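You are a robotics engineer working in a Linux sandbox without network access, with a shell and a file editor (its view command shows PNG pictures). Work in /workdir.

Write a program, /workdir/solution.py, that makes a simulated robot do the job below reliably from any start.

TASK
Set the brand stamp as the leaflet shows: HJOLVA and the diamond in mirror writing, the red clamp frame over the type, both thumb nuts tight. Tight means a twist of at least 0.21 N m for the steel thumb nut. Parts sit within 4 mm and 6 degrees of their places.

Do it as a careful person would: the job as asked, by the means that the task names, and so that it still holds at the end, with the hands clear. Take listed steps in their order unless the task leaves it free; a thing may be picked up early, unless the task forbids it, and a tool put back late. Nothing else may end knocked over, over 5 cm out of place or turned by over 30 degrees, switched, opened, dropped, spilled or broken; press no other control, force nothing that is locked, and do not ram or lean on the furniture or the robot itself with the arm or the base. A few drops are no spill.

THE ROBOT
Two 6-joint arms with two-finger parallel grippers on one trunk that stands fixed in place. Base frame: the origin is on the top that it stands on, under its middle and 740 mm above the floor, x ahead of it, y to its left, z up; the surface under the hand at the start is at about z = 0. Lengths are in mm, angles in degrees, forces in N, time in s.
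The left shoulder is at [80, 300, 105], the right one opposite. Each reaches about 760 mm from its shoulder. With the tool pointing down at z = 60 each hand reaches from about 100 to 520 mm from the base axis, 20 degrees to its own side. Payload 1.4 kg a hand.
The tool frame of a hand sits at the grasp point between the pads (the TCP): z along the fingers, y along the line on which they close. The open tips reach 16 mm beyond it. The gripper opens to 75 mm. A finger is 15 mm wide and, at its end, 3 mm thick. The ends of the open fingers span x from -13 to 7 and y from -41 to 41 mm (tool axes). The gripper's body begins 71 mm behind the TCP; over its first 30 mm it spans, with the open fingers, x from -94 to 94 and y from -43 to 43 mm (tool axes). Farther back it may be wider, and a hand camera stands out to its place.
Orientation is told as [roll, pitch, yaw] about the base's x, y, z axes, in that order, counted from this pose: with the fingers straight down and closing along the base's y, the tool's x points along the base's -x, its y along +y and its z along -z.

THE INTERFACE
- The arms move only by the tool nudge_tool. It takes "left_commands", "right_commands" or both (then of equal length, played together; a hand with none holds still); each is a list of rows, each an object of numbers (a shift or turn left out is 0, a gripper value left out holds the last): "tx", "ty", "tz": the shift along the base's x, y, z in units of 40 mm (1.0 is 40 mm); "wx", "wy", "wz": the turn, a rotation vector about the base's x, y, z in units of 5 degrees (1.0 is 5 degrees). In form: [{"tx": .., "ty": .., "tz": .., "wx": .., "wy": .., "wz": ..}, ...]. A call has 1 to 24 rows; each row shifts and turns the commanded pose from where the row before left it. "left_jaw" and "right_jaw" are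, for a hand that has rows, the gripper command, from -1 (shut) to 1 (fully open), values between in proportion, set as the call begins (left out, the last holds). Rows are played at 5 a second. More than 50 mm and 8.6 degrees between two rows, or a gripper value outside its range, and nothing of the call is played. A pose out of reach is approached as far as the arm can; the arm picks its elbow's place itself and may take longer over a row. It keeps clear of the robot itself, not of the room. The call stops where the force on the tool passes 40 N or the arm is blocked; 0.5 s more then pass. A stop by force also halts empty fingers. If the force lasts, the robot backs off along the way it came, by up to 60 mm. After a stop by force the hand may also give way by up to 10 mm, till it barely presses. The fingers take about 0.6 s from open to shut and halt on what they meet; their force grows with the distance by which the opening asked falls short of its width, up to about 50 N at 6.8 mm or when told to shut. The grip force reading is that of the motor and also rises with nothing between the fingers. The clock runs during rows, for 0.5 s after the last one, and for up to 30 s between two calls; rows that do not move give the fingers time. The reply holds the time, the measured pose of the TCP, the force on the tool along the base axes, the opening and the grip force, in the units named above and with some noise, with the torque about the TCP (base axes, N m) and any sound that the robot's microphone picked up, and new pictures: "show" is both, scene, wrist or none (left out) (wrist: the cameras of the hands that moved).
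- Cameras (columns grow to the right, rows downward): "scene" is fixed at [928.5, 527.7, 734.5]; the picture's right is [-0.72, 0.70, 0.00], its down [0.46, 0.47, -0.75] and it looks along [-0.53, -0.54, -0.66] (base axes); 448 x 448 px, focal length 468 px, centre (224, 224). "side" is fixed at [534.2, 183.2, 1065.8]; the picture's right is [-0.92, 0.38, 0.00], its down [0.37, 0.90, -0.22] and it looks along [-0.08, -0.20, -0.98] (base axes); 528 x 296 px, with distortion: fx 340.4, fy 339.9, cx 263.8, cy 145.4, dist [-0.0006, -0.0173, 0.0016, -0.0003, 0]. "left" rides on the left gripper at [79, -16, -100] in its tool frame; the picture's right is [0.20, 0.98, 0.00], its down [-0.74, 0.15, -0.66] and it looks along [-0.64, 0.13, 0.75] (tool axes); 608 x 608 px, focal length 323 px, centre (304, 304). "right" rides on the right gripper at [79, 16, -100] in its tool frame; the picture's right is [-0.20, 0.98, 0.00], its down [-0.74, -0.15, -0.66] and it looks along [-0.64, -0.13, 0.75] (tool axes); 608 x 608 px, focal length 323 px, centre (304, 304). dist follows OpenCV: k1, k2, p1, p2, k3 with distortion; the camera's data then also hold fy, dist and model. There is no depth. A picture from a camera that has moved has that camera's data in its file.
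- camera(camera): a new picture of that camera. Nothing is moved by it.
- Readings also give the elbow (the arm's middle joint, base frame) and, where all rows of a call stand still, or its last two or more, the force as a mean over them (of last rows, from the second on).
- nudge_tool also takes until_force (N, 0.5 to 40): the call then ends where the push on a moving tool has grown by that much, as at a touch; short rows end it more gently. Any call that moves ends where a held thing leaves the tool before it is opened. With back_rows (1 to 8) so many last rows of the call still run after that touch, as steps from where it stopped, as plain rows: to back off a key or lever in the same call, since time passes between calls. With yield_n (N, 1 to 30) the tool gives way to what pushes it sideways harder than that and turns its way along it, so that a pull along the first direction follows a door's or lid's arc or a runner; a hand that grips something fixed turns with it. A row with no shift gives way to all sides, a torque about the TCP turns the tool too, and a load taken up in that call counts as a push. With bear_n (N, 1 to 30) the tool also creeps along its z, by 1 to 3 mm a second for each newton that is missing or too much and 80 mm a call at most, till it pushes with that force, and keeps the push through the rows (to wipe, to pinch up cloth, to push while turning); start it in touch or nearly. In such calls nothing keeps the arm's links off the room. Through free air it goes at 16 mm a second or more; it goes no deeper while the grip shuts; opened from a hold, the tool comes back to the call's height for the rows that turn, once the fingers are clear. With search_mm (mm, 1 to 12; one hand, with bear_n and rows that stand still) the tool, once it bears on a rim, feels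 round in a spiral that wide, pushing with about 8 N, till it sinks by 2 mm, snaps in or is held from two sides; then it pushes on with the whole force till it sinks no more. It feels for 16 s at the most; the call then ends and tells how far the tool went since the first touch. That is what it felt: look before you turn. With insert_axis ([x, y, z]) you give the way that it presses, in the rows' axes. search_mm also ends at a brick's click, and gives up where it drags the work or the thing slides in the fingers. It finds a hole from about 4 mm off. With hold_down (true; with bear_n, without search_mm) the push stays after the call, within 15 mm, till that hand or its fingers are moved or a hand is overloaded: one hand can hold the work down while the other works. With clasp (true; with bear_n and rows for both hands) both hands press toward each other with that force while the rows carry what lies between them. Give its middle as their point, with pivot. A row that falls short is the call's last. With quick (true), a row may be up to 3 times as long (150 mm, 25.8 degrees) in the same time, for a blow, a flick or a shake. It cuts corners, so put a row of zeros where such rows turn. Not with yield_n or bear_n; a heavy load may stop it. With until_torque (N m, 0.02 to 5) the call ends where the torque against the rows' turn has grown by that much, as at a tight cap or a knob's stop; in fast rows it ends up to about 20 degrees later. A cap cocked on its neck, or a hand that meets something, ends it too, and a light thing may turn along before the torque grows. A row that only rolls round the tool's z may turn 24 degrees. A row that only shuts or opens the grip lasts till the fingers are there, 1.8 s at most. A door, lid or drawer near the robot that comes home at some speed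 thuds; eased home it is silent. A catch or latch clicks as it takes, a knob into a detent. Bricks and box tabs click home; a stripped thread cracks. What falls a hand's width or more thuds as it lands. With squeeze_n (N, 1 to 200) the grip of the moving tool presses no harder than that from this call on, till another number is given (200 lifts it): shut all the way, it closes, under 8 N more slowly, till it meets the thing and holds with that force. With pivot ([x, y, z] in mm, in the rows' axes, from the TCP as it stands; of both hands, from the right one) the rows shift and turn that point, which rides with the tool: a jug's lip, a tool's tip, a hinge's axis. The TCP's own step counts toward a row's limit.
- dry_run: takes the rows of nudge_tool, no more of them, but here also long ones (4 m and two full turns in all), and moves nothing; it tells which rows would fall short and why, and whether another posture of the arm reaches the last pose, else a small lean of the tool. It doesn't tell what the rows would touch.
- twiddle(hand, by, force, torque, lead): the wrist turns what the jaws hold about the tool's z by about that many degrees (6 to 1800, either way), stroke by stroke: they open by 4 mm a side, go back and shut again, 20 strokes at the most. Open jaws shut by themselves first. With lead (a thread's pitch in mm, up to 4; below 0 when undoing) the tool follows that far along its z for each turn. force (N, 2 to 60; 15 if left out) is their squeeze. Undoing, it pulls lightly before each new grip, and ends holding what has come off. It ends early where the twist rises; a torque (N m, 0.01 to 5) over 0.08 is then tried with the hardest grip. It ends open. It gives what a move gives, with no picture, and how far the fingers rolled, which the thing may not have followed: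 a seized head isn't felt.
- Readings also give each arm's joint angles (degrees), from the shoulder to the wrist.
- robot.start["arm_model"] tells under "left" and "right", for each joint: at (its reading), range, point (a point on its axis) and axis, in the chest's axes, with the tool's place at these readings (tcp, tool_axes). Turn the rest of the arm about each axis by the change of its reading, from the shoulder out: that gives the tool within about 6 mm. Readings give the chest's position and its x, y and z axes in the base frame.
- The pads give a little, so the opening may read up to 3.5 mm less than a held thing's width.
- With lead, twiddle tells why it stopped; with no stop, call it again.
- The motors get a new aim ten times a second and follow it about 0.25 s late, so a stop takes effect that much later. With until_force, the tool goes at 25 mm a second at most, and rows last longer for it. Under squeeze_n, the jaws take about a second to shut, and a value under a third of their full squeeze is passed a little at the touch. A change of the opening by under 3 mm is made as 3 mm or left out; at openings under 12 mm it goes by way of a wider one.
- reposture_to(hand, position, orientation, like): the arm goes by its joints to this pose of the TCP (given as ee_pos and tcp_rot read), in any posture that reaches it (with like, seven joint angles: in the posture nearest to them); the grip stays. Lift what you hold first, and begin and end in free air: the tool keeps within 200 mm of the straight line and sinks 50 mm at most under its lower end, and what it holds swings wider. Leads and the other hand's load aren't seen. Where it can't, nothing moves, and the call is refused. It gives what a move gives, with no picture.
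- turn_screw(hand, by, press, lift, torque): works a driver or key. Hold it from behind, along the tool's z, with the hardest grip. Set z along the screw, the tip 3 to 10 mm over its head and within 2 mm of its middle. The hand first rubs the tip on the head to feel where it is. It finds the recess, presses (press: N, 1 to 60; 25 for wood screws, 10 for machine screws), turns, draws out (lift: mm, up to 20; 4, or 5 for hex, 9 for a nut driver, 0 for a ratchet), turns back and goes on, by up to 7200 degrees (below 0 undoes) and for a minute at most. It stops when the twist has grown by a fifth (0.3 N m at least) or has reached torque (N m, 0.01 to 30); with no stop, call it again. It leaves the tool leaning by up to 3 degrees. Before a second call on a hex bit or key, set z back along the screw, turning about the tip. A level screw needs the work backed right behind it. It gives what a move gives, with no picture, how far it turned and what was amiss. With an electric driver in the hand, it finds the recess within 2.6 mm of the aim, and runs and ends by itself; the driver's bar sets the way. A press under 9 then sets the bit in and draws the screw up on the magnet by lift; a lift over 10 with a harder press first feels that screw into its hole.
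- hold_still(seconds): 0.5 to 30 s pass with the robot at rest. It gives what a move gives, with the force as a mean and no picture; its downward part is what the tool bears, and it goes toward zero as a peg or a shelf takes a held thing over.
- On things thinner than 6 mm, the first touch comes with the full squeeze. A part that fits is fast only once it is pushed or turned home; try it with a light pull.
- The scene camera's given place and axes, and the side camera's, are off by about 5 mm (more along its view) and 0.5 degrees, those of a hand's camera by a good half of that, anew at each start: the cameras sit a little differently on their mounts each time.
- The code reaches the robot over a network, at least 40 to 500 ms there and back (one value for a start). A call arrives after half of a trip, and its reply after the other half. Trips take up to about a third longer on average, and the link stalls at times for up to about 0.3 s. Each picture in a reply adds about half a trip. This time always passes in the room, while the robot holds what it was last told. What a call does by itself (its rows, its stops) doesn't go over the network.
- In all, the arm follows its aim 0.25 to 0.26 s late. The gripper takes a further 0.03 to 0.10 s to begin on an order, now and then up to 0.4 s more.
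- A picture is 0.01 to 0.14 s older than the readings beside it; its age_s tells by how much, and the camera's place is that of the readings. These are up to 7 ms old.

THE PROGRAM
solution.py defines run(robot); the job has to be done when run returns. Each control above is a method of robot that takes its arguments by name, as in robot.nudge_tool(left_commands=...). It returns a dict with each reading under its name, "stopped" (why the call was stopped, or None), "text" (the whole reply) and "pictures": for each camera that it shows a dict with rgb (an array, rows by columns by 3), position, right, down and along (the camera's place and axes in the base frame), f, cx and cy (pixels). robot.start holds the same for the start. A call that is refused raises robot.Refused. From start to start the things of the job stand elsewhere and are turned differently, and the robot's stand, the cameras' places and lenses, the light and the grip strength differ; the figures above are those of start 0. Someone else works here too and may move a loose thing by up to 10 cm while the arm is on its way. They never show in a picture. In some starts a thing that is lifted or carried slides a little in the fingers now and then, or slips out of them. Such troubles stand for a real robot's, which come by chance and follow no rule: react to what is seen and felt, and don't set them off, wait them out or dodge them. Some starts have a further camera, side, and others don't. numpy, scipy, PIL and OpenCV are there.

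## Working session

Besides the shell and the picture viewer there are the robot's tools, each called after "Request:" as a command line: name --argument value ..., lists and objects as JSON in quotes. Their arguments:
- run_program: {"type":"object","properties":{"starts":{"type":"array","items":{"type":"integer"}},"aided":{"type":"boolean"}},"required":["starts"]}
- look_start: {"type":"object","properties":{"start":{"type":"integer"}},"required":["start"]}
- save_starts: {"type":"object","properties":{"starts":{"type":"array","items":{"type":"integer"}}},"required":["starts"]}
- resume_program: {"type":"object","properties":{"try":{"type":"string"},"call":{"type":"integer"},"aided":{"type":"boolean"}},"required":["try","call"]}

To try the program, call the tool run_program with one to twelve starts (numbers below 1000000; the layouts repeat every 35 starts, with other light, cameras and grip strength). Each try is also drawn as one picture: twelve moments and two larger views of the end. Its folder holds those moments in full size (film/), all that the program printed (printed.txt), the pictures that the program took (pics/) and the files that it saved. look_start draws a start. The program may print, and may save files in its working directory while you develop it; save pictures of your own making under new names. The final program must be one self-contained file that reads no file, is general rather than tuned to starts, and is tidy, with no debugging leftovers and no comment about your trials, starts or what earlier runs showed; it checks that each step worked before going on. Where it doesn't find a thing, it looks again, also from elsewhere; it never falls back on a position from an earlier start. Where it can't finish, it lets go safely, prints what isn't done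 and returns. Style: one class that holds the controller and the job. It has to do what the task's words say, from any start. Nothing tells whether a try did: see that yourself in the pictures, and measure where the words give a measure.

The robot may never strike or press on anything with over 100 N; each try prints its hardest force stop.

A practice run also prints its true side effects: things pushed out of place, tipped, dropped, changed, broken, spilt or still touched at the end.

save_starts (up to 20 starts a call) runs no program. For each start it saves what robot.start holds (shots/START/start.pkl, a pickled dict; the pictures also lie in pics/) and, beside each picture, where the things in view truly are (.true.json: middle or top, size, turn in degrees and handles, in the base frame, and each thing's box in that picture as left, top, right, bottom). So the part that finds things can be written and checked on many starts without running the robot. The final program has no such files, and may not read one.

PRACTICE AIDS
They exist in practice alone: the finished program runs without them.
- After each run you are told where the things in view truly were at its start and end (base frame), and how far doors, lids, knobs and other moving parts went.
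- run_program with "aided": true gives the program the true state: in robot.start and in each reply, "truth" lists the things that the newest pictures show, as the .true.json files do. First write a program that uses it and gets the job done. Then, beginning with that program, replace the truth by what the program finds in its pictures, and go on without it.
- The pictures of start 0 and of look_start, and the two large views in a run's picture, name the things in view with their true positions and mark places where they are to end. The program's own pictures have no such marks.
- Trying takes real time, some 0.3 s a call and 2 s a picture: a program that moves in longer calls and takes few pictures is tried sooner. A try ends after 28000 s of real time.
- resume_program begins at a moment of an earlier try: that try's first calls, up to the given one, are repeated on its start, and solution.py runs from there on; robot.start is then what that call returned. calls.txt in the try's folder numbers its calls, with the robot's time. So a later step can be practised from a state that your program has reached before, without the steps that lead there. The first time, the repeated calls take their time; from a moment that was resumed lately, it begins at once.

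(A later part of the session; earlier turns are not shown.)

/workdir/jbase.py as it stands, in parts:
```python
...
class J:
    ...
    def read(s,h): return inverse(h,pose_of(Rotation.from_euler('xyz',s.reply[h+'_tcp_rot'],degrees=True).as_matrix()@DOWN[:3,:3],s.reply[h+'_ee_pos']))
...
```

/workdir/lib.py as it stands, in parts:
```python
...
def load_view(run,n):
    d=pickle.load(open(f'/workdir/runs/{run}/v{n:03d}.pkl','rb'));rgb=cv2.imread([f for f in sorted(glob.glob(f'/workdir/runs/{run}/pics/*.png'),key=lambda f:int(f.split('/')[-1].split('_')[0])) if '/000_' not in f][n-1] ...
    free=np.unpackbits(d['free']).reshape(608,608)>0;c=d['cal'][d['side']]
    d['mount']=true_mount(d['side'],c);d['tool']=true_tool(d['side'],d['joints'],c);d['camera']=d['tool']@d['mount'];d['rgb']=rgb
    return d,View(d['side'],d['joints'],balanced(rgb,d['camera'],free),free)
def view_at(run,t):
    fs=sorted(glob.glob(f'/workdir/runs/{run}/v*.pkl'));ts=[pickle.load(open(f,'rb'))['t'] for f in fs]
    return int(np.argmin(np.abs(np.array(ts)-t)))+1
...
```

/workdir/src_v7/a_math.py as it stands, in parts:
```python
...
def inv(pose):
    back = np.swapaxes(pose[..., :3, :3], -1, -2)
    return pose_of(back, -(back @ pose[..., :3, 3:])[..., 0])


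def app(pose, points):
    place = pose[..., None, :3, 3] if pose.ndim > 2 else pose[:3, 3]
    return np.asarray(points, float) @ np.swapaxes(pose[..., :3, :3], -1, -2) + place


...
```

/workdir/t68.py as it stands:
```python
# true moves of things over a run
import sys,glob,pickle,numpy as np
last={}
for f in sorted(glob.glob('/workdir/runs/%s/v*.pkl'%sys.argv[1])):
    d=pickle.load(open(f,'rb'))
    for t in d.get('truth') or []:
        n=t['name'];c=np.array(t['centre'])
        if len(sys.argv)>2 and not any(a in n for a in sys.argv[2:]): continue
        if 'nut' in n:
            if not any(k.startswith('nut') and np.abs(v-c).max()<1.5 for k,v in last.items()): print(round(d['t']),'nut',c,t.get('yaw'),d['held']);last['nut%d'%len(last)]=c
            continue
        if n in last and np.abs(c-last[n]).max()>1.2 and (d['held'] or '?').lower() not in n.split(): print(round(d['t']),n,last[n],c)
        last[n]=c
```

```bash
cd /workdir && rm -f v/a.png; cat > t75.py <<'E'
exec(open('/workdir/lib.py').read())
ims=[]
for run,t,c in (('028_start45',1434,(306,200)),('028_start45',1440,(304,236)),('028_start45',1466,(306,198)),('028_start45',1470,(302,238)),('028_start46',1901,None),('028_start46',1905,None)):
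    d,v=load_view(run,view_at(run,t))
    if c is None:
        p=app(inv(d['camera'])@d['poses']['nut 2'],[0,0,8]);c=(int(304+323*p[0]/p[2]),int(304+323*p[1]/p[2]))
    im=d['rgb'][c[1]-45:c[1]+45,c[0]-45:c[0]+45,::-1]
    ims.append(cv2.resize(im,None,fx=4.5,fy=4.5,interpolation=cv2.INTER_CUBIC))
cv2.imwrite('v/a.png',np.vstack([np.hstack(ims[0::2]),np.hstack(ims[1::2])]))
E
python3 t75.py; cat src/e_room.py
```

```text
# ---------------------------------------------------------------- keeping clear of things
POLE, POLE_RADIUS, POLE_FOOT = np.array([-10, 0]), 32, (56, 70)          # the trunk's mast and its foot
PLATE = np.array([36, 100, 40])                                          # half sizes of the plate under an arm
LEAFLET_HALF, LEAFLET_FRONT, LEAFLET_TOP, LEAFLET_LEAN = 211, 99, 265, 30

# Balls (x, y, z, radius) that fill the hand and the arm's links.
FINGER = np.array([(x, r, z, r) for z, r, xs in [
    (13.5, 2.5, (-4, 4.5)), (5, 3, (-12, -4, 4)), (-5, 4, (-21, -9, 3)), (-18, 6, (-33, -15, 2)),
    (-34, 9, (-48, -24, 0)), (-55, 14, (-80, -55, -28, -4))] for x in xs])
PALM = np.array([(x, y, -78, 18) for x in (-80, -44, -8) for y in (-29, 0, 29)] + [(-44, 0, z, 35) for z in (-108, -140, -172)]
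                + [(15, -4, -118, 15), (48, -10, -118, 15), (87, -17, -110, 26)], float)
LINK_BALLS = {1: np.array([(0, 0, z, 48.) for z in (70, 135, 200)]),
              2: np.array([(0, 0, 0, 52.), (45, 0, 55, 42), (110, 0, 60, 42), (180, 0, 60, 42)]),
              3: np.array([(0, 0, 0, 45.), (30, 0, 45, 42), (74, 0, 58, 46)])}

Room = namedtuple("Room", "boxes leaflet balls floor")


def placed(pose, balls):
    points = app(pose, balls[:, :3])
    return np.concatenate([points, np.broadcast_to(balls[:, 3:], points.shape[:-1] + (1,))], -1)


def hand_balls(side, opening):
    finger = FINGER + [0, opening / 2, 0, 0]
    return np.vstack([finger, finger * [1, -1, 1, 1], PALM * [1, SIDE[side], 1, 1]])


def part_balls(name):
    """Balls that fill a part, in its own frame."""
    middle, half = SHAPE[name].middle, SHAPE[name].half
    radius = min(half.min(), 8)
    counts = np.ceil((half - radius) / 9).astype(int) + 1
    points = grid(*[np.linspace(m - h + radius, m + h - radius, n) for m, h, n in zip(middle, half, counts)])
    return np.c_[points, np.full(len(points), radius)]


def arm_balls(side, q, calibration, hand):
    foot = foot_error(side, calibration)
    frames = [foot @ f for f in links(side, q + calibration[:6])]
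    return np.concatenate([placed(frames[k], balls) for k, balls in LINK_BALLS.items()] + [placed(frames[-1] @ TOOL, hand)], -2)


def solids(name, pose, margin):
    """The boxes (world to box, half sizes) that a part fills."""
    if name == "chase":
        boxes = [(0, 0, RIM / 2, 142, 38, RIM / 2)] + [(x, 0, STUD_TOP / 2, 4, 4, STUD_TOP / 2) for x in (-STUD, STUD)]
    elif name in WIDTH:
        boxes = [(0, 0, 4, WIDTH[name] / 2, FOOT, 4), (0, 0, 17.5, WIDTH[name] / 2, 13, 17.5)]
    else:
        boxes = [(*SHAPE[name].middle, *SHAPE[name].half)]
    return [(inv(pose @ shift(*box[:3])), np.array(box[3:]) + margin) for box in boxes]


def box_distance(points, half):
    over = np.abs(points) - half
    return norm(np.maximum(over, 0)) + np.minimum(over.max(-1), 0)


def leaflet_distance(leaflet, points):
    """The distance to the leaflet on its stand, or to the wall behind it."""
    x, y, z = np.moveaxis(app(inv(leaflet), points), -1, 0)
    lean = np.radians(LEAFLET_LEAN)
    face = z * np.sin(lean) - (y + LEAFLET_FRONT) * np.cos(lean)
    past = np.maximum(np.maximum(face, z - LEAFLET_TOP), y - LEAFLET_FRONT)
    beside = np.abs(x) - LEAFLET_HALF
    sheet = np.where((past > 0) & (beside > 0), np.hypot(past, beside), np.maximum(past, beside))
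    return np.minimum(sheet, LEAFLET_FRONT + 10 - y)


def clearance(balls, room):
    """The least gap between each set of balls and the room, up to 40 mm."""
    points, radius = balls[..., :3], balls[..., 3]
    mast = norm(points[..., :2] - POLE)
    gap = np.minimum(mast - POLE_RADIUS, np.maximum(mast - POLE_FOOT[0], points[..., 2] - POLE_FOOT[1])) - 10
    gap = np.minimum(gap, points[..., 2] - room.floor + 8 * (radius < 5))
    off = np.abs(points) - [0, 300, 0]
    off[..., 0] = points[..., 0] - 60
    foot = np.minimum(np.maximum(norm(off[..., :2]) - 52, points[..., 2] - 180), box_distance(off, PLATE) - 6)
    gap = np.where(radius < 40, np.minimum(gap, foot), gap)
    if room.leaflet is not None:
        gap = np.minimum(gap, leaflet_distance(room.leaflet, points) - 12)
    low = points[..., 2] - radius < 90
    for back, half in room.boxes:
        gap[low] = np.minimum(gap[low], box_distance(app(back, points[low]), half))
    if room.balls is not None:
        square = (points ** 2).sum(-1)[..., None] - 2 * points @ room.balls[:, :3].T + (room.balls[:, :3] ** 2).sum(1)
        gap = np.minimum(gap, (np.sqrt(np.maximum(square, 0)) - room.balls[:, 3]).min(-1) - 25)
    return np.minimum((gap - radius).min(-1), 40)


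def own_clearance(side, q, hand):
    """The gap between a hand and the upper arm that carries it."""
    frames = links(side, q)
    x, y, z, radius = np.moveaxis(placed(inv(frames[1]) @ frames[-1] @ TOOL, hand), -1, 0)
    return (np.sqrt(x * x + y * y + np.minimum(z, 0) ** 2) - radius).min(-1) - 50


def path_clearance(side, a, b, calibration, hand, room):
    count = int(np.abs((b - a) * [1, 1, 1, .6, .5, .4]).max() / 1.5) + 2
    return clearance(arm_balls(side, np.linspace(a, b, count), calibration, hand), room).min()


def route(side, start, goal, calibration, hand, room):
    """Joint waypoints of a clear way from start to goal, or None."""
    needed = min(12, clearance(arm_balls(side, np.array([start, goal]), calibration, hand), room).min() - 1.5)

    def clear(a, b):
        return path_clearance(side, a, b, calibration, hand, room) >= needed

    if clear(start, goal):
        return [goal]
    random = np.random.default_rng(0)
    mix = random.uniform(-.15, 1.15, (600, 6))
    mix[:, 1:4] = mix[:, 1:2]
    vias = start + mix * (goal - start) + random.normal(size=(600, 6)) * [22, 0, 0, 0, 6, 10] * random.integers(0, 2, (600, 1))
    tools = forward(side, vias)
    back = unit(tools[:, :2, 3] - [60, 300 * SIDE[side]]) * -random.uniform(-30, 170, (600, 1))
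    vias = inverse(side, shift(*back.T, random.uniform(5, 110, 600)) @ tools @ turn(1, -random.uniform(0, 25, 600)))
    vias = vias[leeway(vias) > 3]
    vias = vias[clearance(arm_balls(side, vias, calibration, hand), room) > 15]
    leaving, arriving = [], []
    for via in vias[np.argsort(norm(vias - start) + norm(vias - goal))[:120]]:
        leaves, arrives = clear(start, via), clear(via, goal)
        if leaves and arrives:
            return [via, goal]
        leaving, arriving = leaving + [via] * int(leaves), arriving + [via] * int(arrives)
    return next(([a, b, goal] for a in leaving[:12] for b in arriving[:12] if clear(a, b)), None)


# ---------------------------------------------------------------- ways to hold a part and to look at the table
HOVER, PAD = 62, 11                                      # the fingers touch a part PAD beyond the tool's origin
LOOKOUT, PARKED = np.array([0, -27, 108, 53, 0, 0.]), np.array([0, -21, 110, 75, 0, 0.])
LEANS, SKEWS = (-40, -30, -20, -10, 0, 10, 20, 30, 38, 45, 50), (0, -13, 13, -25, 25)

Grip = namedtuple("Grip", "tool width skew cost")        # tables with one row for each way to hold a part


def grip_pose(name, around, lean, offset=0, lift=0):
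    """The tool in a part's frame, its fingertips reaching down to just above the foot."""
    angle = np.radians(lean)
    height = (15 if name in WIDTH else 1.5) + lift + 5 * np.cos(angle) + 7 * np.abs(np.sin(angle))
    return turn(2, around) @ shift(offset, 0, height) @ DOWN @ turn(1, -np.asarray(lean)) @ shift(z=-PAD)


def grips_of(name, pose):
    """All ways to hold a part that lies so. Skewed and raised grips on a type serve where nothing else reaches."""
    if name in WIDTH:
        around, lean, offset, skew, lift = np.vstack([grid((0, 90, 180, 270), LEANS, (-3, 0, 3), SKEWS, [0]),
                                                      grid((0, 90, 180, 270), LEANS, [0], [0], [7]),
                                                      grid((0, 90, 180, 270), (45, 50, 55), (0, -4, -8), SKEWS, [7])]).T
        width = np.where(around % 180 == 0, 26, WIDTH[name])
    elif name == "frame":
        around, lean, offset, skew, lift = grid((0, 180), LEANS[:-1], (0, -25, 25, -50, 50, -85, 85, -108, 108, -122, 122), [0], [0]).T
        width = np.full(len(lean), 54)
    else:
        around, lean, offset, skew, lift = grid(np.arange(0, 360, 20), LEANS[:-1], [0], [0], [0]).T
        width = np.full(len(lean), 28)
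    cost = (lean / 22) ** 2 + np.abs(offset) / 10 + np.abs(skew) / 2 + 2 * lift
    if name not in WIDTH or pose[2, 2] > .95:
        return Grip(grip_pose(name, around, lean, offset, lift), width, skew, cost)
    up = (pose @ turn(2, around))[:, 2, :3]
    level = turn(2, around) @ shift(z=WAIST) @ turn(1, np.degrees(np.arctan2(up[:, 0], up[:, 2]))) @ shift(z=-WAIST)
    tools = level @ grip_pose(name, 0, lean, offset, lift)
    x, _, z, radius = np.moveaxis(placed(tools, FINGER), -1, 0)
    on_foot = (around % 180 == 0) & ((np.abs(x) - radius < WIDTH[name] / 2) & (np.abs(z - 4) - radius < 4)).any(-1)
    return Grip(tools, width, skew, np.where(skew == 0, cost + (up[:, 1] / .2) ** 4 + 3 * on_foot, np.inf))


def lean_of(tool):
    return np.degrees(np.arctan2(-tool[..., 2, 0], -tool[..., 2, 2]))


def by_its_end(tools):
    """For each way to hold the frame, whether it is so far off its middle that the frame droops."""
    return np.abs(tools[..., 0, 3] + PAD * tools[..., 0, 2]) > 70


def tipped(in_hand, degrees):
    """A held part's pose after it has turned between the fingertips."""
    return shift(z=PAD) @ turn(1, degrees) @ shift(z=-PAD) @ in_hand


def levelled(name, in_hand):
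    """A flat part that has tipped in the fingers is pushed back by the table, where the hand cannot lean far enough."""
    lean = lean_of(inv(in_hand))
    return in_hand if name in WIDTH else tipped(in_hand, np.clip(lean, -40, 45) - lean)


def righting_cost(tools):
    """For each way to hold a type: how far from upright it still is when the hand leans as far as it can."""
    lean = lean_of(tools)
    tilt = np.abs(lean - np.clip(lean, -36, 44))
    return np.where(tilt < 22, (tilt / 9) ** 2, 15 + 15 * (tilt > 110))


def ways_down(name, in_hand):
    """Ways to set a held part down, as (cost, its pose when let go, its pose at rest). It drops onto the nearest face."""
    tool = inv(in_hand)
    lean = lean_of(tool)
    if name not in WIDTH or -40 < lean < 50:
        return [(0, np.eye(4), np.eye(4))]
    axis = int(abs(tool[1, 1]) > .7)
    sense, flat, ways = np.sign(tool[axis, 1]), (BACK_TILT, 90)[axis], []
    for quarters, rest in ((0, 0), (1, flat), (1, -flat), (2, 180)):
        wanted = lean_of(turn(axis, sense * rest) @ tool)
        for tilt in {wanted - np.clip(wanted, *limits) for limits in ((-36, 44), (-28, 34))}:
            if abs(tilt) < 23:
                poses = lying(name, turn(axis, sense * np.array([rest + tilt, rest])))
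                ways.append((15 * quarters + (tilt / 9) ** 2, *poses))
    return ways


def above(tool, height=HOVER):
    """The pose from which the fingers come down on a grip."""
    way = [0, 0, 1] - .7 * tool[..., :3, 2] * [1, 1, 0]
    return pose_of(tool[..., :3, :3], tool[..., :3, 3] + height * way)


def overhang(name, tool):
    """How far the fingers stand out over a type's side toward its neighbour."""
    x, _, z, radius = np.moveaxis(placed(tool, FINGER), -1, 0)
    return np.maximum(np.where(z - radius < FACE, radius - x, 0).max(-1) - WIDTH[name] / 2, 0)


def viewpoints(side):
    swing, radius, height, pitch, roll = grid(np.arange(-45, 106, 15), np.arange(160, 530, 72), (145, 215),
                                              (-25, -10, 10, 28, 45), np.arange(-105, 106, 35)).T
    q = inverse(side, planar(60, 300 * SIDE[side], -SIDE[side] * swing) @ shift(radius, 0, height) @ turn(1, -pitch) @ turn(2, roll) @ DOWN)
    return q[leeway(q) > 4]


def sight(cameras, points, free):
    """From 0 to 1, how well each camera shows a thing at each point."""
    seen = app(inv(cameras), points)
    distance = norm(seen)
    steep = (cameras[..., 2, 3, None] - points[:, 2]) / distance
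    return inside(free, project(seen)) * (seen[..., 2] > 60) * ramp(steep, .45, .65) * ramp(-distance, -560, -280)


def well_inside(free):
    """From 0 to 1, how far each pixel lies from the rim of what the camera sees."""
    return ramp(cv2.distanceTransform(np.pad(np.uint8(free), 1), cv2.DIST_L2, 3)[1:-1, 1:-1], 15, 70)
```

View /workdir/v/a.png

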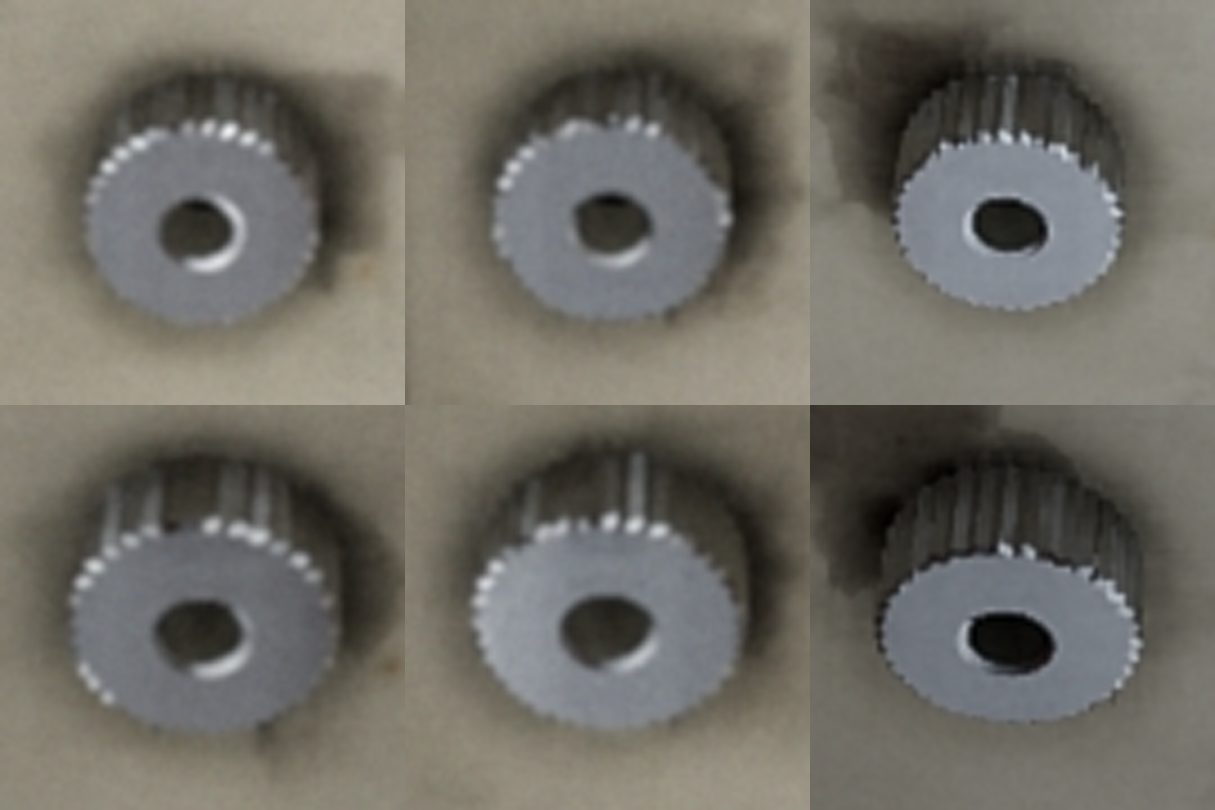

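```bash
cd /workdir && python3 t68.py 028_start68 nut | head -20; sed -n '/PLAN nut/,$p' runs/028_start68/log.txt | grep -v -E "saw chase|no chase|  chase|hover|land |wiggled" | head -70 | cut -c1-150
```

```text
3 nut [420. 322.   6.] -82.0 None
3 nut [ 280. -124.    6.] 41.0 None
1220 nut [ 280. -122.    6.] 41.0 None
2129 nut [372. 140.  41.] -116.0 None
2229 nut [375. 149.  64.] 87.0 nut 1
2256 nut [371. 137.  41.] -122.0 nut 1
2256 nut [273.  44.  65.] 8.0 nut 1
2272 nut [276.  37.   6.] 9.0 None
2304 nut [375. 150.  67.] -15.0 nut 1
2618 nut [376. 125.  33.] -122.0 nut 1
2618 nut [373. 146.  67.] 105.0 nut 1
2924 nut [379. 125.  33.] -124.0 nut 1
2924 nut [263.  62.  64.] 37.0 nut 1
2941 nut [275.  65.   6.] 37.0 None
2985 nut [274.  71.   6.] 35.0 None
3018 nut [377. 150.  68.] 63.0 nut 1
3306 nut [373. 149.  58.] 62.0 nut 1
3598 nut [382. 124.  33.] -124.0 nut 1
3598 nut [282.  65.  65.] 32.0 nut 1
3614 nut [280.  65.   6.] 33.0 None
2088 PLAN nut 1 2.9 left [ -3.8   0.   18.9   0.  -20.    0. ] 0.0 52.0 True
2096 look left
2096   saw nut 1 q 0.92 n 53 s 54 
2103 look left
2103   saw nut 1 q 0.94 n 53 s 2 
2110   pre [ 0.1 -1.6 -0.3  0.2 -0.  -0. ]
2112   shut 26.6
2115 FIT nut 1
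2117 DROP nut 1 [370.7 145.3  77.4]
2122 TROUBLE dropped on purpose
2122 CHECKPOINT 1083 nut 1
2129 look left
2129   astray nut 1 [370.2 141.2  36.9  24.6 -15.5  -0.1] tilt 29 q 0.84 n 68
2131 look left
2131   astray nut 1 [381.  146.7  26.8  29.8 -19.3  -0. ] tilt 36 q 0.89 n 45
2131   seat diamond [ 1.   0.2 -1.4  1.6 -0.4 -0. ] ray 1.0
2131   seat A [ 0.3  1.7 -3.2 -1.  -0.2 -0. ] ray 3.5
2131   seat V [-0.4  2.1 -3.5 -1.3  0.2 -0.3] ray 4.0
2131   seat L [-0.8  0.8 -2.2 -1.4 -0.1 -0.1] ray 2.1
2131   seat O [-0.7 -1.6 -2.8  0.9 -0.   0.4] ray 3.2
2131   seat J [ 0.5  1.  -2.1 -1.4  0.4 -0. ] ray 2.3
2131   seat H [ 1.1 -0.4 -0.7 -1.1 -0.1  0.2] ray 0.6
2131   seat frame [-0.8 -0.  -0.5 -0.1 -0.7  0.5] ray 0.5
2131 PLAN nut 1 4.5 left [   2.8    4.8   18.9  -31.3  -18.1 -116.8] 0.0 52.0 False
2141 look left
2148 look left
2154 look left
2161 look left
2161   no nut 1 q 0.83 n 53 [1.  0.8]
2169 look left
2177 look left
2177   astray nut 1 [372.1 140.1  37.   13.  -15.7  -0.1] tilt 20 q 0.89 n 57
2177 TROUBLE the nut 1 was not seen under the hand
2177 CHECKPOINT 1109 nut 1
2182 PLAN nut 1 1.4 left [ 1.   1.7 18.5 -5.2  9.1 59.8] 0.0 52.0 False
2186 look left
2186   astray nut 1 [372.2 139.2  36.9  13.4 -10.9   0.1] tilt 17 q 0.93 n 59
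2193 look left
2193   astray nut 1 [370.5 138.8  37.   16.1  -4.4   0.1] tilt 17 q 0.84 n 67
2196 CHECKPOINT 1120 nut 1
2196 PLAN nut 1 1.8 left [ -1.9   3.3  18.9 -10.5 -18.1 -59.4] 0.0 52.0 False
2204 look left
2204   saw nut 1 q 1.00 n 52 s inf [ 279.2 -127.9   -2.6    0.    -0.6    0. ]
2206 CHECKPOINT 1125 nut 1
2206 PLAN nut 1 3.8 left [ -2.9   2.4  18.9  -7.  -19.2 -39.6] 0.0 52.0 True
2212 look left
2212   saw nut 1 q 0.94 n 52 s 2 
2216 look left
2216   saw nut 1 q 0.88 n 52 s 50 
2218   pre [ 1.   0.  -1.   0.2 -0.2  0.1]
2220   shut 26.6
2224 FIT nut 1
2229 look left
2229   in hand [-0.1 -0.1 -0.6  0.1  0.6  0. ] q 0.95 n 41 ray -0.0
2246   touch [-128.2    5.2   50.3    0.6   -2.5  140.2]
2246 TROUBLE the nut 1 has missed its stud
2246 CHECKPOINT 1148 nut 1
2249 RELAY nut 1 [280.  30.   0.   0.   0. -30.] 21
2256 look left
2256   in hand [ 0.5 -0.2 -0.   2.8  4.5 -0. ] q 0.97 n 36 ray 4.6
2272 look left
2272   saw nut 1 q 0.96 n 52 s 2 
2272 CHECKPOINT 1163 nut 1
2279 look left
2281 look left
2281   seat diamond [ 0.4  0.2 -1.2  1.3 -0.4  0.1] ray 0.8
2281   seat A [-0.5  1.7 -3.  -1.  -0.1  0. ] ray 3.5
2281   seat V [-0.   2.  -3.  -0.9  0.3 -0.1] ray 3.6
2281   seat L [ 0.8  0.7 -1.9 -1.1 -0.4 -0.7] ray 2.0
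2281   seat O [-0.7 -1.  -2.3  1.2  0.1  0.6] ray 2.4
```

```bash
cd /workdir && python3 t68.py 028_start44 | head -20; sed -n '/DROP A/,$p' runs/028_start44/log.txt | grep -v -E "saw chase|no chase|  chase|hover|land |wiggled" | head -70 | cut -c1-150
```

```text
3 nut [300.  66.   6.] 53.0 None
3 nut [ 493. -185.    6.] 107.0 None
92 diamond type [173. -14.  18.] [216. -34.  18.]
152 diamond type [387. -15.  83.] [386. -21.  28.]
192 letter a type [ 301. -131.   18.] [246. -91.  15.]
 180 DROP A [265.7 -94.5  93.1]
 184 TROUBLE dropped on purpose
 184 CHECKPOINT 87 A
 192 look right
 192   no nut 1 q 0.75 n 52 [1.  0.8]
 192   no nut 1 q 0.85 n 52 [1.  0.8]
 192   saw L q 0.97 n 36 s 3 
 192   saw H q 1.00 n 51 s 2 
 192   saw nut 2 q 0.96 n 53 s 3 
 194 look right
 194   no nut 1 q 0.83 n 52 [1.  0.8]
 194   saw L q 0.98 n 43 s 2 
 194   saw H q 1.00 n 51 s 2 
 194   saw nut 2 q 1.00 n 52 s 2 
 194   seat diamond [ 1.   0.3 -0.3  0.2  0.3  0.5] ray -0.1
 201 look right
 201   saw J q 1.00 n 62 s 7 
 201   saw frame q 1.00 n 115 s 8 
 201   blob [231.1 -99.1  21. ] 0.06
 209 look right
 209   no nut 1 q 0.88 n 52 [1.  0.8]
 209   saw J q 1.00 n 55 s 2 
 209   saw L q 1.00 n 33 s 4 
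 209   saw O q 0.98 n 63 s 4 
 209   saw nut 2 q 0.96 n 52 s 2 
 216 look right
 216   no nut 1 q 0.88 n 52 [1.  0.8]
 216   saw L q 1.00 n 35 s 1 
 216   saw O q 1.00 n 68 s 1 
 216   saw nut 2 q 1.00 n 52 s 4 
 224 look right
 224   no frame q 0.95 n 42 [0.5 0.7]
 224   saw L q 1.00 n 39 s 3 
 224   saw nut 2 q 0.96 n 52 s 0 
 224   blob [ 245.1 -107.5   21. ] -0.05
 232 look right
 232   saw frame q 0.95 n 61 s 0 
 232   blob [243.4 -79.8  21. ] -7.33
 238 look right
 238   no frame q 1.00 n 27 [0.1 0.7]
 238   no nut 1 q 0.90 n 39 [1.  0.8]
 238   no nut 1 q 0.83 n 53 [1.  0.7]
 238   saw L q 1.00 n 36 s 9 
 238   saw O q 0.97 n 35 s 10 
 245 look right
 245   saw H q 0.98 n 54 s 5 
 245   blob [256.9 -81.1  21. ] 0.72
 251 look right
 251   no frame q 0.92 n 13 [0.2 0.8]
 251   no nut 1 q 0.77 n 53 [1.  0.8]
 251   saw J q 0.98 n 63 s 2 
 251   saw H q 1.00 n 39 s 2 
 251   blob [ 258.3 -103.8   21. ] -1.42
 267 look left
 267   saw frame q 1.00 n 103 s 2 
 274 look left
 274   saw V q 0.95 n 73 s 6 
 283 look left
 283   saw V q 1.00 n 36 s 2 
 283   saw J q 1.00 n 42 s 1 
 283   saw frame q 0.94 n 119 s 0 
 283   blob [230.7 -78.9  21. ] 0.79
 290 look left
 290   no frame q 1.00 n 23 [0.1 1. ]
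 290   saw J q 1.00 n 61 s 4 
 290   saw L q 1.00 n 36 s 6 
 290   saw nut 2 q 0.98 n 52 s 3 
 303 look right
 310 look right
 310   blob [ 121.3 -599.    21. ] 0.97
```

```bash
cd /workdir && cat src/d_find.py
```

```text
# ---------------------------------------------------------------- finding things in a wrist picture
FINGER_OUTLINE = np.array([(7, 0, 16), (-6, 0, 16), (7, 3, 16), (-6, 3, 16), (7, 9, -12), (-30, 9, -12), (8, 25, -58),
                           (8, 1, -58), (-56, 1, -36), (-94, 1, -56), (-94, 25, -58), (8, 16, -36)], float)
PIXELS = grid(*[np.arange(SIZE)] * 2).reshape(SIZE, SIZE, 2)[..., ::-1]
RAYS = rays_of(PIXELS).astype(np.float32)


def disc(radius):
    return cv2.getStructuringElement(cv2.MORPH_ELLIPSE, (2 * radius + 1,) * 2)


def beside_hand(mount, opening):
    """The pixels that the hand does not cover."""
    finger = FINGER_OUTLINE + [0, opening / 2, 0]
    body = grid((-94, 8), (-max(43, opening / 2 + 25), max(43, opening / 2 + 25)), (-62, -95))
    cover = np.zeros((SIZE, SIZE), np.uint8)
    for points in (finger, finger * [1, -1, 1], body):
        cv2.fillConvexPoly(cover, cv2.convexHull(project(app(inv(mount), points)).round().astype(np.int32)), 1)
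    return np.maximum.accumulate(cover * (PIXELS[..., 1] > 430), 0) + cv2.dilate(cover, disc(7)) == 0


def beside_balls(camera, balls):
    centres = app(inv(camera), balls[:, :3])
    edge = np.sqrt(np.maximum(norm(centres) ** 2 - (balls[:, 3] + 10) ** 2, 0))
    cover = (unit(RAYS[2::4, 2::4]) @ centres.T > edge).any(-1)
    return cv2.resize(np.uint8(cover), (SIZE, SIZE), interpolation=cv2.INTER_NEAREST) == 0


def beside_leaflet(camera, leaflet):
    eye = inv(leaflet) @ camera
    rays = RAYS @ eye[:3, :3].T.astype(np.float32)
    normal = np.array([0, -np.cos(np.radians(LEAFLET_LEAN)), np.sin(np.radians(LEAFLET_LEAN))])
    t = normal @ ([0, -LEAFLET_FRONT, 0] - eye[:3, 3]) / (rays @ normal + 1e-9)
    x, z = (eye[k, 3] + t * rays[..., k] for k in (0, 2))
    return ~((t > 0) & (np.abs(x) < LEAFLET_HALF + 5) & (z > 4) & (z < LEAFLET_TOP + 15))


def on_plane(camera, pixels, z):
    rays = rays_of(pixels) @ camera[:3, :3].T
    return camera[:3, 3] + rays * (z - camera[2, 3]) / np.minimum(rays[..., 2:], -1e-3)


def balanced(rgb, camera, free):
    """The picture with the table's colour turned into the standard grey."""
    spots = on_plane(camera, PIXELS[4::8, 4::8], 0)
    table = free[4::8, 4::8] & (np.abs(spots[..., 0] - 280) < 400) & (np.abs(spots[..., 1]) < 520)
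    samples = rgb[4::8, 4::8][table if table.sum() > 150 else free[4::8, 4::8]].astype(float)
    samples = samples[samples.min(1) >= .75 * np.percentile(samples.min(1), 80)]
    return cv2.GaussianBlur(rgb.astype(np.float32), (0, 0), .6) * (COLOUR[TABLE] / (np.median(samples, 0) + 1)).astype(np.float32)


def tints(image):
    """How warm and how red each pixel is, whatever its brightness, and its brightness."""
    r, g, b = np.moveaxis(image, -1, 0)
    return (r - b) / (r + b + 20), (r - g - .6 * np.maximum(g - b, 0)) / (r + g + 20), (r + g + b) / 3


def ramp(x, low, high):
    return np.clip((x - low) / (high - low), 0, 1)


def evidence(image):
    """From 0 to 1, how much each pixel looks like brass or yellow, like the frame and like the chase."""
    warm, red, light = tints(image)
    red = ramp(red, .12, .22)
    return ramp(warm, .14, .26) * (1 - red), red, np.maximum(ramp(-light, -95, -65), ramp(-warm, .06, .12)) * ramp(-warm, -.1, -.02)


def brassy(image):
    """From 0 to 1, how much each pixel could be brass, also where that is pale with gloss."""
    warm, red, light = tints(image)
    return np.maximum(ramp(warm, .1, .18), ramp(warm, .025, .06) * ramp(light, 150, 165)) * ramp(-red, -.2, -.1)


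def from_above(view, camera, layers, z, scale, reach):
    """Layers of the picture redrawn on a level plane round the camera, where they are valid, and the corner's place."""
    corner = camera[:2, 3] - reach
    steps = np.arange(0, 2 * reach, scale)
    seen = app(inv(camera), np.stack(np.broadcast_arrays(corner[0] + steps, corner[1] + steps[:, None], z), -1))
    pixels = project(seen)
    valid = inside(view.free, pixels) & (seen[..., 2] > 25)
    return [lookup(layer, pixels) * valid for layer in layers], valid.astype(np.float32), corner


def peaks(score, least, radius, count):
    y, x = np.nonzero((score >= cv2.dilate(score, disc(radius))) & (score > least))
    return [(x[i], y[i]) for i in np.argsort(-score[y, x])[:count]]


GLYPH_SCALE, GLYPH_HALF, GLYPH_YAWS = 1.25, 15, np.arange(0, 360, 7.5)


def glyph_templates():
    steps = np.arange(-GLYPH_HALF, GLYPH_HALF + 1) * GLYPH_SCALE
    points = (grid(steps, steps)[:, ::-1] @ turn(2, GLYPH_YAWS)[:, :2, :2]).astype(np.float32)
    masks = np.vstack([(np.abs(points) < [w / 2 - .3, 12.7]).all(-1) for w in WIDTH.values()]).astype(np.float32)
    inks = np.vstack([lookup(cv2.GaussianBlur(SHAPE[name].ink.astype(np.float32), (0, 0), 20), points * 20 + 320) for name in WIDTH])
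    return unit((np.average(inks, 1, masks)[:, None] - inks) * masks).astype(np.float32), masks


GLYPH_TEMPLATES, GLYPH_MASKS = glyph_templates()


def find_types(view, camera, z=0):
    """Upright types, told apart by their glyphs: (name, pose) pairs, the best first."""
    layers = [*evidence(view.image)[:2], view.image @ np.float32([1, .5, -.8])]
    reach = min(2 * (camera[2, 3] - z - FACE), 400)
    (brass, red, gold), valid, corner = from_above(view, camera, layers, z + FACE + .8, GLYPH_SCALE, reach)
    ink = ramp(cv2.morphologyEx(gold, cv2.MORPH_BLACKHAT, disc(7)), 35, 80) * ramp(-gold, -60, -25)
    ink *= cv2.dilate(brass, disc(14)) * valid * (1 - red)
    size, found = 2 * GLYPH_HALF + 1, []
    gold, valid = (np.pad(layer, GLYPH_HALF + 7) for layer in (gold, valid))
    for x, y in peaks(cv2.GaussianBlur(ink, (0, 0), 5), .06, 9, 14):
        patches, shown = (np.lib.stride_tricks.sliding_window_view(layer[y:y + size + 14, x:x + size + 14], (size, size))
                          .reshape(-1, size * size) for layer in (gold, valid))
        count = GLYPH_MASKS.sum(1)
        spread = patches ** 2 @ GLYPH_MASKS.T - (patches @ GLYPH_MASKS.T) ** 2 / count
        match = patches @ GLYPH_TEMPLATES.T / np.sqrt(np.maximum(spread, 150 * count)) * (shown @ GLYPH_MASKS.T > .97 * count)
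        match = match.reshape(15, 15, len(WIDTH), -1)
        dy, dx, kind, yaw = np.unravel_index(match.argmax(), match.shape)
        best, second = np.sort(match.max((0, 1, 3)))[:-3:-1]
        if best > .7 and best - second > .06:
            spot = corner + np.array([x + dx - 7, y + dy - 7]) * GLYPH_SCALE
            found.append((best, list(WIDTH)[kind], shift(z=z) @ planar(*spot, GLYPH_YAWS[yaw])))
    return [entry[1:] for entry in sorted(found, key=lambda entry: -entry[0])]


def brass_blobs(view, scene):
    """Patches of brass that no known part accounts for, as (pixel, map of +1 on the patch, -1 beside it, 0 if in doubt)."""
    warm, _, light = tints(view.image)
    known = np.zeros((SIZE, SIZE), np.uint8)
    for shape, pose in scene:
        for box in shape.boxes.reshape(-1, 7):
            corners = app(pose, grid(box[0:2], box[2:4], box[4:6]))
            if box[6] in (BRASS, YELLOW) and corners[:, 2].min() > 10:
                cv2.fillConvexPoly(known, cv2.convexHull(project(corners).round().astype(np.int32)), 1)
    counts = view.free & (cv2.dilate(known, disc(5)) == 0)
    brass = brassy(view.image) * counts
    solid = cv2.morphologyEx(cv2.morphologyEx(np.uint8(brass > .5), cv2.MORPH_OPEN, disc(2)), cv2.MORPH_CLOSE, disc(5))
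    count, labels, stats, middles = cv2.connectedComponentsWithStats(cv2.morphologyEx(solid, cv2.MORPH_OPEN, disc(3)))
    doubt = ~counts | (light < 45) & (warm < 0)
    return [(middles[k], np.float32(np.where(doubt, 0, 2 * brass * cv2.dilate(np.uint8(labels == k), disc(6)) - 1)))
            for k in 1 + np.argsort(-stats[1:, 4])[:6] if stats[k, 4] > 250]


RESTING = (turn(2, np.arange(0, 360, 10))[:, None] @ [np.eye(4), turn(1, 90), turn(0, BACK_TILT), turn(0, 180)]).reshape(-1, 4, 4)
TUMBLED = np.vstack([RESTING, pose_of(Rotation.random(1500, random_state=0).as_matrix(), np.zeros(3))])


def outline_poses(camera, name, pixel, patch, level):
    """Poses of a type, lying anyhow on a level, whose outline covers a patch best; and how well, from 0 to 1."""
    poses = lying(name, TUMBLED)
    heights = level + app(poses, [(0, 0, WAIST)])[:, 0, 2:]
    poses = shift(*on_plane(camera, pixel[None], heights)[:, :2].T, level) @ poses
    scale = 1.6 * FOCAL / app(inv(camera), poses[0, :3, 3] + [0, 0, WAIST])[2]
    patch = cv2.warpAffine(patch, np.c_[np.eye(2) * scale, pixel - 27.5 * scale], (56, 56), flags=cv2.INTER_LINEAR | cv2.WARP_INVERSE_MAP)
    outlines = np.zeros((len(poses), 46, 46), np.uint8)
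    corners = (project(app(inv(camera) @ poses, corners_of(name).reshape(-1, 3))) - pixel) / scale + 22.5
    for outline, boxes in zip(outlines, np.round(16 * corners).astype(np.int32).reshape(-1, 2, 8, 2)):
        for box in boxes:
            cv2.fillConvexPoly(outline, cv2.convexHull(box), 1, shift=4)
    windows = np.lib.stride_tricks.sliding_window_view(patch, (46, 46)).reshape(121, -1)
    score = np.float32(outlines.reshape(len(poses), -1)) @ windows.T / np.maximum(patch, 0).sum()
    best = score.max(1) + .03 * (np.arange(len(poses)) < len(RESTING))
    order = np.argsort(-best)[:7]
    moved = pixel + scale * (np.c_[np.divmod(score[order].argmax(1), 11)][:, ::-1] - 5)
    poses = shift(*(on_plane(camera, moved, heights[order]) - on_plane(camera, pixel[None], heights[order])).T) @ poses[order]
    return (poses[:, None] @ turn(2, [0, 180])).reshape(-1, 4, 4), best.max()


def bar_template(name, yaw, scale):
    """Where the chase or the frame should and should not show its colours, seen from above."""
    steps = np.arange(-155, 156, scale)
    x, y = np.moveaxis(np.stack(np.meshgrid(steps, steps), -1) @ turn(2, yaw)[:2, :2], -1, 0)
    length, width = SHAPE[name].half[:2]
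    body = (np.abs(x) < length) & (np.abs(y) < width)
    ends = ~body & (np.abs(x) < length + 12) & (np.abs(y) < width)
    sides = ~body & (np.abs(x) < length) & (np.abs(y) < width + 8)
    if name == "frame":
        window = (np.abs(x) < 84) & (np.abs(y) < 8)
        return [np.float32(1. * body - 2 * window - 2 * ends - sides)], np.float32(body)
    strip = (np.abs(x) < 110) & (np.abs(y + 35) < 5)
    return [np.float32(1. * (body & ~strip) - ends - .5 * sides), np.float32(4 * strip)], np.float32(body)


def find_bar(view, camera, name, level=0, filled=False):
    """The pose of the frame, or of the empty or filled chase, and the share of it that is in view."""
    brass, red, dark = evidence(view.image)
    dark = np.minimum(dark + filled * (brass + red), 1)
    scale, z = 2.5, level + (2 * SHAPE[name].half[2] if name == "frame" else RIM)
    layers, valid, corner = from_above(view, camera, [red] if name == "frame" else [dark, brass], z, scale, min(2.2 * camera[2, 3], 560))
    count, labels, stats, _ = cv2.connectedComponentsWithStats(cv2.dilate(np.uint8(layers[-1] > .5), disc(1)))
    best = 0, None, 0
    for k in 1 + np.argsort(-stats[1:, 2:4].max(1))[:3]:
        spots = np.argwhere(labels == k)[:, ::-1]
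        middle, sizes, angle = cv2.minAreaRect(spots.astype(np.float32))
        if max(sizes) * scale < 60:
            continue
        angle += 90 * (sizes[1] > sizes[0])
        around = [cv2.getRectSubPix(np.pad(layer, 130), (241, 241), np.round(middle) + 130) for layer in
                  [valid] + [(2 * layer - 1) * valid for layer in layers]]
        for yaw in angle + np.add.outer([0] if name == "frame" else [0, 180], np.arange(-4, 5, 2)).ravel():
            templates, body = bar_template(name, yaw, scale)
            score = sum(cv2.matchTemplate(a, t, cv2.TM_CCORR) for a, t in zip(around[1:], templates)) / sum(np.abs(t).sum() for t in templates)
            _, top, _, (x, y) = cv2.minMaxLoc(score)
            share = (around[0][y:y + len(body), x:x + len(body)] * body).sum() / body.sum()
            if top > max(best[0], .12, .5 * share):
                place = corner + (np.round(middle) + [x, y] - 120 + len(body) // 2) * scale
                best = top, shift(z=level) @ planar(*place, yaw), share
    return best[1:]


def frame_in_hand(view, mount, in_hand):
    """The frame's pose in the tool, slid and tipped until it covers the red best. Its long edges tell little about that."""
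    free = view.free[2::5, 2::5]
    pixels, red = PIXELS[2::5, 2::5][free], evidence(view.image[2::5, 2::5])[1][free]
    for _ in range(3):
        slides = np.arange(-24, 25, 2) * (lean_of(inv(in_hand)) < 42)      # seen end-on, it shows no slide
        poses = [in_hand, *in_hand @ shift(slides), *in_hand @ shift(z=np.arange(-9, 4, 1.5)),
                 *tipped(in_hand, np.arange(-12, 13, 1.5))]
        cover = np.array([(2 * red - 1)[cast([(SHAPE["frame"], inv(mount) @ pose)], pixels)[1] == RED].sum() for pose in poses])
        if cover.max() < cover[0] + .015 * red.sum():
            break
        in_hand = poses[cover.argmax()]
    return in_hand


def find_nuts(view, camera, z=0):
    """Poses of what looks like a disc with a hole, the best first. Steel mirrors the room, so only its edges count."""
    brass, red, _ = evidence(view.image)
    (coloured, *layers), valid, corner = from_above(view, camera, [brass + red, *np.moveaxis(view.image @ TINT_BOOST, -1, 0)],
                                                    z + 12, 1, min(1.8 * camera[2, 3], 400))
    slopes = [cv2.Sobel(layer, -1, 1, 0) + 1j * cv2.Sobel(layer, -1, 0, 1) for layer in layers]
    edges = sum(s * s for s in slopes) / (sum(np.abs(s) ** 2 for s in slopes) + 35 ** 2)
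    y, x = np.mgrid[-17:18, -17:18]

    def ring(layer, radius, width, around=1):
        weights = np.exp(-.5 * ((np.hypot(x, y) - radius) / width) ** 2)
        return cv2.filter2D(layer, -1, np.float32(weights * around / weights.sum()))

    def circle(radius, width):
        angle = 2 * np.arctan2(y, x)
        return ring(np.float32(edges.real), radius, width, np.cos(angle)) + ring(np.float32(edges.imag), radius, width, np.sin(angle))

    score = np.minimum(circle(4.4, .8), 1.5 * circle(13.7, 1)) * (ring(valid, 14, 2) > .99) * (ring(coloured, 10, 4) < .25)
    return [shift(*corner + spot, z) for spot in peaks(score, .33, 12, 3)]


def find_nut_rims(view, camera):
    """For each small patch with the bluish gleam of a knurled band, the poses of a nut that stands there on its rim."""
    (gleam,), valid, corner = from_above(view, camera, [ramp(-tints(view.image)[0], .025, .07)], 20, 2, min(1.5 * camera[2, 3], 300))
    score = (cv2.GaussianBlur(gleam, (0, 0), 3) - 1.5 * cv2.GaussianBlur(gleam, (0, 0), 10)) * cv2.erode(valid, disc(8))
    on_rim = turn(2, np.arange(0, 180, 15)) @ shift(z=14) @ turn(1, 90) @ shift(z=-6)
    return [shift(*corner + 2 * np.array(spot)) @ on_rim for spot in peaks(score, .1, 10, 7)]


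def agreement(view, shape, pose, others=()):
    """How much of a part is in view, and how much of that shows in the part's colours."""
    corners = project(app(pose, shape.middle + shape.half * CUBE))
    low, high = np.clip(corners.min(0), -SIZE, 2 * SIZE), np.clip(corners.max(0), -SIZE, 2 * SIZE)
    pixels = grid(*np.linspace(low, high, 45).T)
    depth, material, _ = cast([(shape, pose)], pixels)
    part = depth < 1e5
    shown = part & inside(view.free, pixels) & (cast(others, pixels)[0] > depth - 1)
    colours = lookup(view.image, pixels[None])[0]
    brass, red, dark = evidence(colours)
    light = colours.mean(1)
    looks = np.choose(material, [0, dark, brass, brassy(colours), red, 1 - brass - red, ramp(-light, -130, -90)])
    return shown.sum() / max(part.sum(), 1), looks[shown].sum() / max(shown.sum(), 1)


# ---------------------------------------------------------------- finding the leaflet
# The darker panels of its print: from and to along its foot, from and to up its slope, and how dark.
PANELS = [(-195, -3, 274, 292, .35), (-193, -103, 181, 203, .7), (-100, 200, 151, 205, .38), (-196, -106, 48, 76, .55),
          (-96, -5, 49, 72, .35), (6, 96, 63, 86, .75), (106, 196, 57, 80, .75)]


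def leaflet_print(step, blur):
    """Points on the leaflet and their brightness."""
    sheet = np.ones((310, 440), np.float32)
    for x0, x1, s0, s1, dark in PANELS:
        sheet[s0:s1, x0 + 220:x1 + 220] -= dark
    spots = grid(np.arange(-203, 204, step), np.arange(12, 292, step * .7))
    x, s = spots.T
    lean = np.radians(LEAFLET_LEAN)
    return (np.c_[x, s * np.sin(lean) - LEAFLET_FRONT, s * np.cos(lean)],
            lookup(cv2.GaussianBlur(sheet, (0, 0), blur), spots[None] + [220, 0])[0])


def leaflet_match(pictures, places, step, blur):
    """For each place (x, y, yaw), how well the print fits pictures given as (rgb, free, camera, focal length)."""
    points, shade = leaflet_print(step, blur)
    total = np.zeros(len(places))
    for rgb, free, camera, focal in pictures:
        light = np.log(rgb.min(-1) + np.float32(25))
        sigma = min(blur * focal / 600, 6)
        light = np.where(free, cv2.GaussianBlur(light * free, (0, 0), sigma) / (cv2.GaussianBlur(np.float32(free), (0, 0), sigma) + 1e-6), 0)
        for i in range(0, len(places), 2000):
            poses = inv(camera) @ planar(*places[i:i + 2000].T)
            seen = app(poses, points).astype(np.float32)
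            pixels = seen[..., :2] / np.maximum(seen[..., 2:], 1) * focal + (len(light) - 1) / 2
            values = cv2.remap(light, np.clip(pixels, -9, 2 * SIZE), None, cv2.INTER_NEAREST)
            eye = inv(poses)[:, :3, 3] - [0, -LEAFLET_FRONT, 0]
            shown = (values > 0) & (unit(eye) @ [0, -.87, .5] > .1)[:, None]
            count = shown.sum(1) + 1e-6
            a, b = ((v - (v * shown).sum(1, keepdims=True) / count[:, None]) * shown for v in (values, shade))
            match = (a * b).sum(1) / np.sqrt(((a * a).sum(1) + .01 * count) * ((b * b).sum(1) + .002 * count + .05))
            total[i:i + 2000] += count / len(points) * (match * np.abs(match) - .08)
    return total


def find_leaflet(pictures, near=None):
    """The leaflet's place (x, y, yaw) and the weight of the evidence for it."""
    if near is None:
        places = grid(np.arange(250, 781, 22), np.arange(-480, 481, 22), np.arange(-180, 180, 7.5))
        facing = -planar(*places.T)[:, :2, 1]
        places = places[(facing * unit([330, 0] - places[:, :2])).sum(1) > .4]
        starts = places[np.argsort(-leaflet_match(pictures, places, 30, 14))[:30]]
    else:
        starts = np.array([near], float)
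    for scale, keep, step, blur in ((1, 6, 20, 9), (.5, 3, 12, 6), (.25, 1, 10, 4), (.12, 1, 10, 4)):
        places = (starts[:, None] + grid(*[np.arange(-2, 3)] * 3) * [8, 8, 2.5] * scale).reshape(-1, 3)
        score = leaflet_match(pictures, places, step, blur)
        starts = places[np.argsort(-score)[:keep]]
    return starts[0], score.max()
```

```bash
cd /workdir && grep -n -E "nut" runs/028_start68/log.txt | grep -v "no nut" | head -40 | cut -c1-200; cat jlib.py; sed -n 1,60p t51.py
```

```text
6:   3   saw nut 1 q 1.00 n 52 s inf [412.6 326.4  -3.6   0.7   1.3   0. ]
25:  27   saw nut 2 q 0.92 n 52 s inf [412.9 247.5  -6.4  -0.2   3.2   0. ]
39:  49   saw nut 1 q 0.98 n 52 s 0 
58:  80   saw nut 1 q 0.96 n 52 s 1 
60:  80 MAP {'H': [467.2, 268.8, -137.3], 'O': [381.3, 227.4, -75.2], 'nut 1': [419.7, 323.5, -0.5], 'L': [464.6, -109.4, -76.0], 'diamond': [308.6, -310.8, 39.4], 'V': [468.2, 112.7, 40.9], 'chase': 
107: 139   saw nut 1 q 1.00 n 53 s 2 
262: 426   saw nut 1 q 0.88 n 52 s 1 
269: 441   saw nut 1 q 1.00 n 52 s 1 
279: 447   saw nut 1 q 1.00 n 52 s 1 
288: 452   saw nut 1 q 1.00 n 51 s 1 
295: 466   saw nut 1 q 1.00 n 53 s 2 
299: 470   saw nut 1 q 0.87 n 55 s 2 
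415: 700   saw nut 1 q 0.98 n 52 s 1 
496: 870   saw nut 1 q 1.00 n 52 s 1 
561:1023   saw nut 1 q 1.00 n 52 s 2 
569:1025   saw nut 1 q 0.94 n 52 s 3 
659:1168   saw nut 1 q 1.00 n 53 s 1 
827:1474   saw nut 1 q 1.00 n 52 s 2 
855:1510   saw nut 1 q 0.98 n 52 s 7 
863:1541   saw nut 1 q 0.96 n 52 s 2 
906:1648   saw nut 1 q 0.98 n 52 s 0 
910:1650   saw nut 1 q 1.00 n 52 s 2 
926:1657   saw nut 1 q 0.94 n 53 s 1 
956:1734   saw nut 1 q 0.98 n 53 s 5 
959:1742   saw nut 1 q 0.98 n 53 s 1 
1049:1930 CHECKPOINT 984 nut 1
1050:1930 CHECKPOINT 984 nut 2
1068:1965   saw nut 1 q 1.00 n 52 s 7 
1072:1968   saw nut 1 q 0.98 n 52 s 5 
1103:2020   saw nut 1 q 0.96 n 52 s 3 
1141:2088 CHECKPOINT 1065 nut 1
1142:2088 PLAN nut 1 2.9 left [ -3.8   0.   18.9   0.  -20.    0. ] 0.0 52.0 True
1144:2096   saw nut 1 q 0.92 n 53 s 54 
1146:2103   saw nut 1 q 0.94 n 53 s 2 
1149:2115 FIT nut 1
1150:2117 DROP nut 1 [370.7 145.3  77.4]
1152:2122 CHECKPOINT 1083 nut 1
1155:2129   astray nut 1 [370.2 141.2  36.9  24.6 -15.5  -0.1] tilt 29 q 0.84 n 68
1158:2131   astray nut 1 [381.  146.7  26.8  29.8 -19.3  -0. ] tilt 36 q 0.89 n 45
1175:2131 PLAN nut 1 4.5 left [   2.8    4.8   18.9  -31.3  -18.1 -116.8] 0.0 52.0 False
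exec(open('/workdir/lib.py').read())
exec(compile(open('/workdir/src/f_job.py').read(),'f_job','exec'))
class _R: start={}
def job_at(run,t,say=False):
    d,v=load_view(run,view_at(run,t));j=Typesetter(_R());j.view=v;j.calibration=d['cal'];j.seated=dict(d['seated']);j.held=d['held'];j.in_hand=d['in_hand'];j.leaflet=d['leaflet'];j.surveyed=True
    for k,p in d['poses'].items(): j.spot[k]=len(j.spots);j.spots.append(np.array([p[0,3],p[1,3],yaw_of(p)]))
    j.say=(lambda *a:print(*a)) if say else (lambda *a:None);j.opening=lambda s:d['width'];j.tool=lambda s:d['tool'];j.d=d;j.best_quality=lambda n:1
    return j
# ideal-world continuation from a checkpoint
import sys,glob;A=sys.argv[1:];sys.argv=['x']
exec(open('/workdir/t41.py').read())
def from_ck(run,n):
    j=ideal(int(run.split('start')[1])%35);d=pickle.load(open('/workdir/runs/%s/c%04d.pkl'%(run,n),'rb'))
    d['sightings']=[Sighting(*s) for s in d['sightings']];j.__dict__.update(d);j.failures=[];return j
if A:
    j=from_ck(A[0],int(A[1]));t0=time.time()
    j.best_quality=lambda n:1
    Ideal.first={}
    try: j.set_stamp()
    except Exception: traceback.print_exc()
    print(show(j),'%.0fs'%(time.time()-t0))
```

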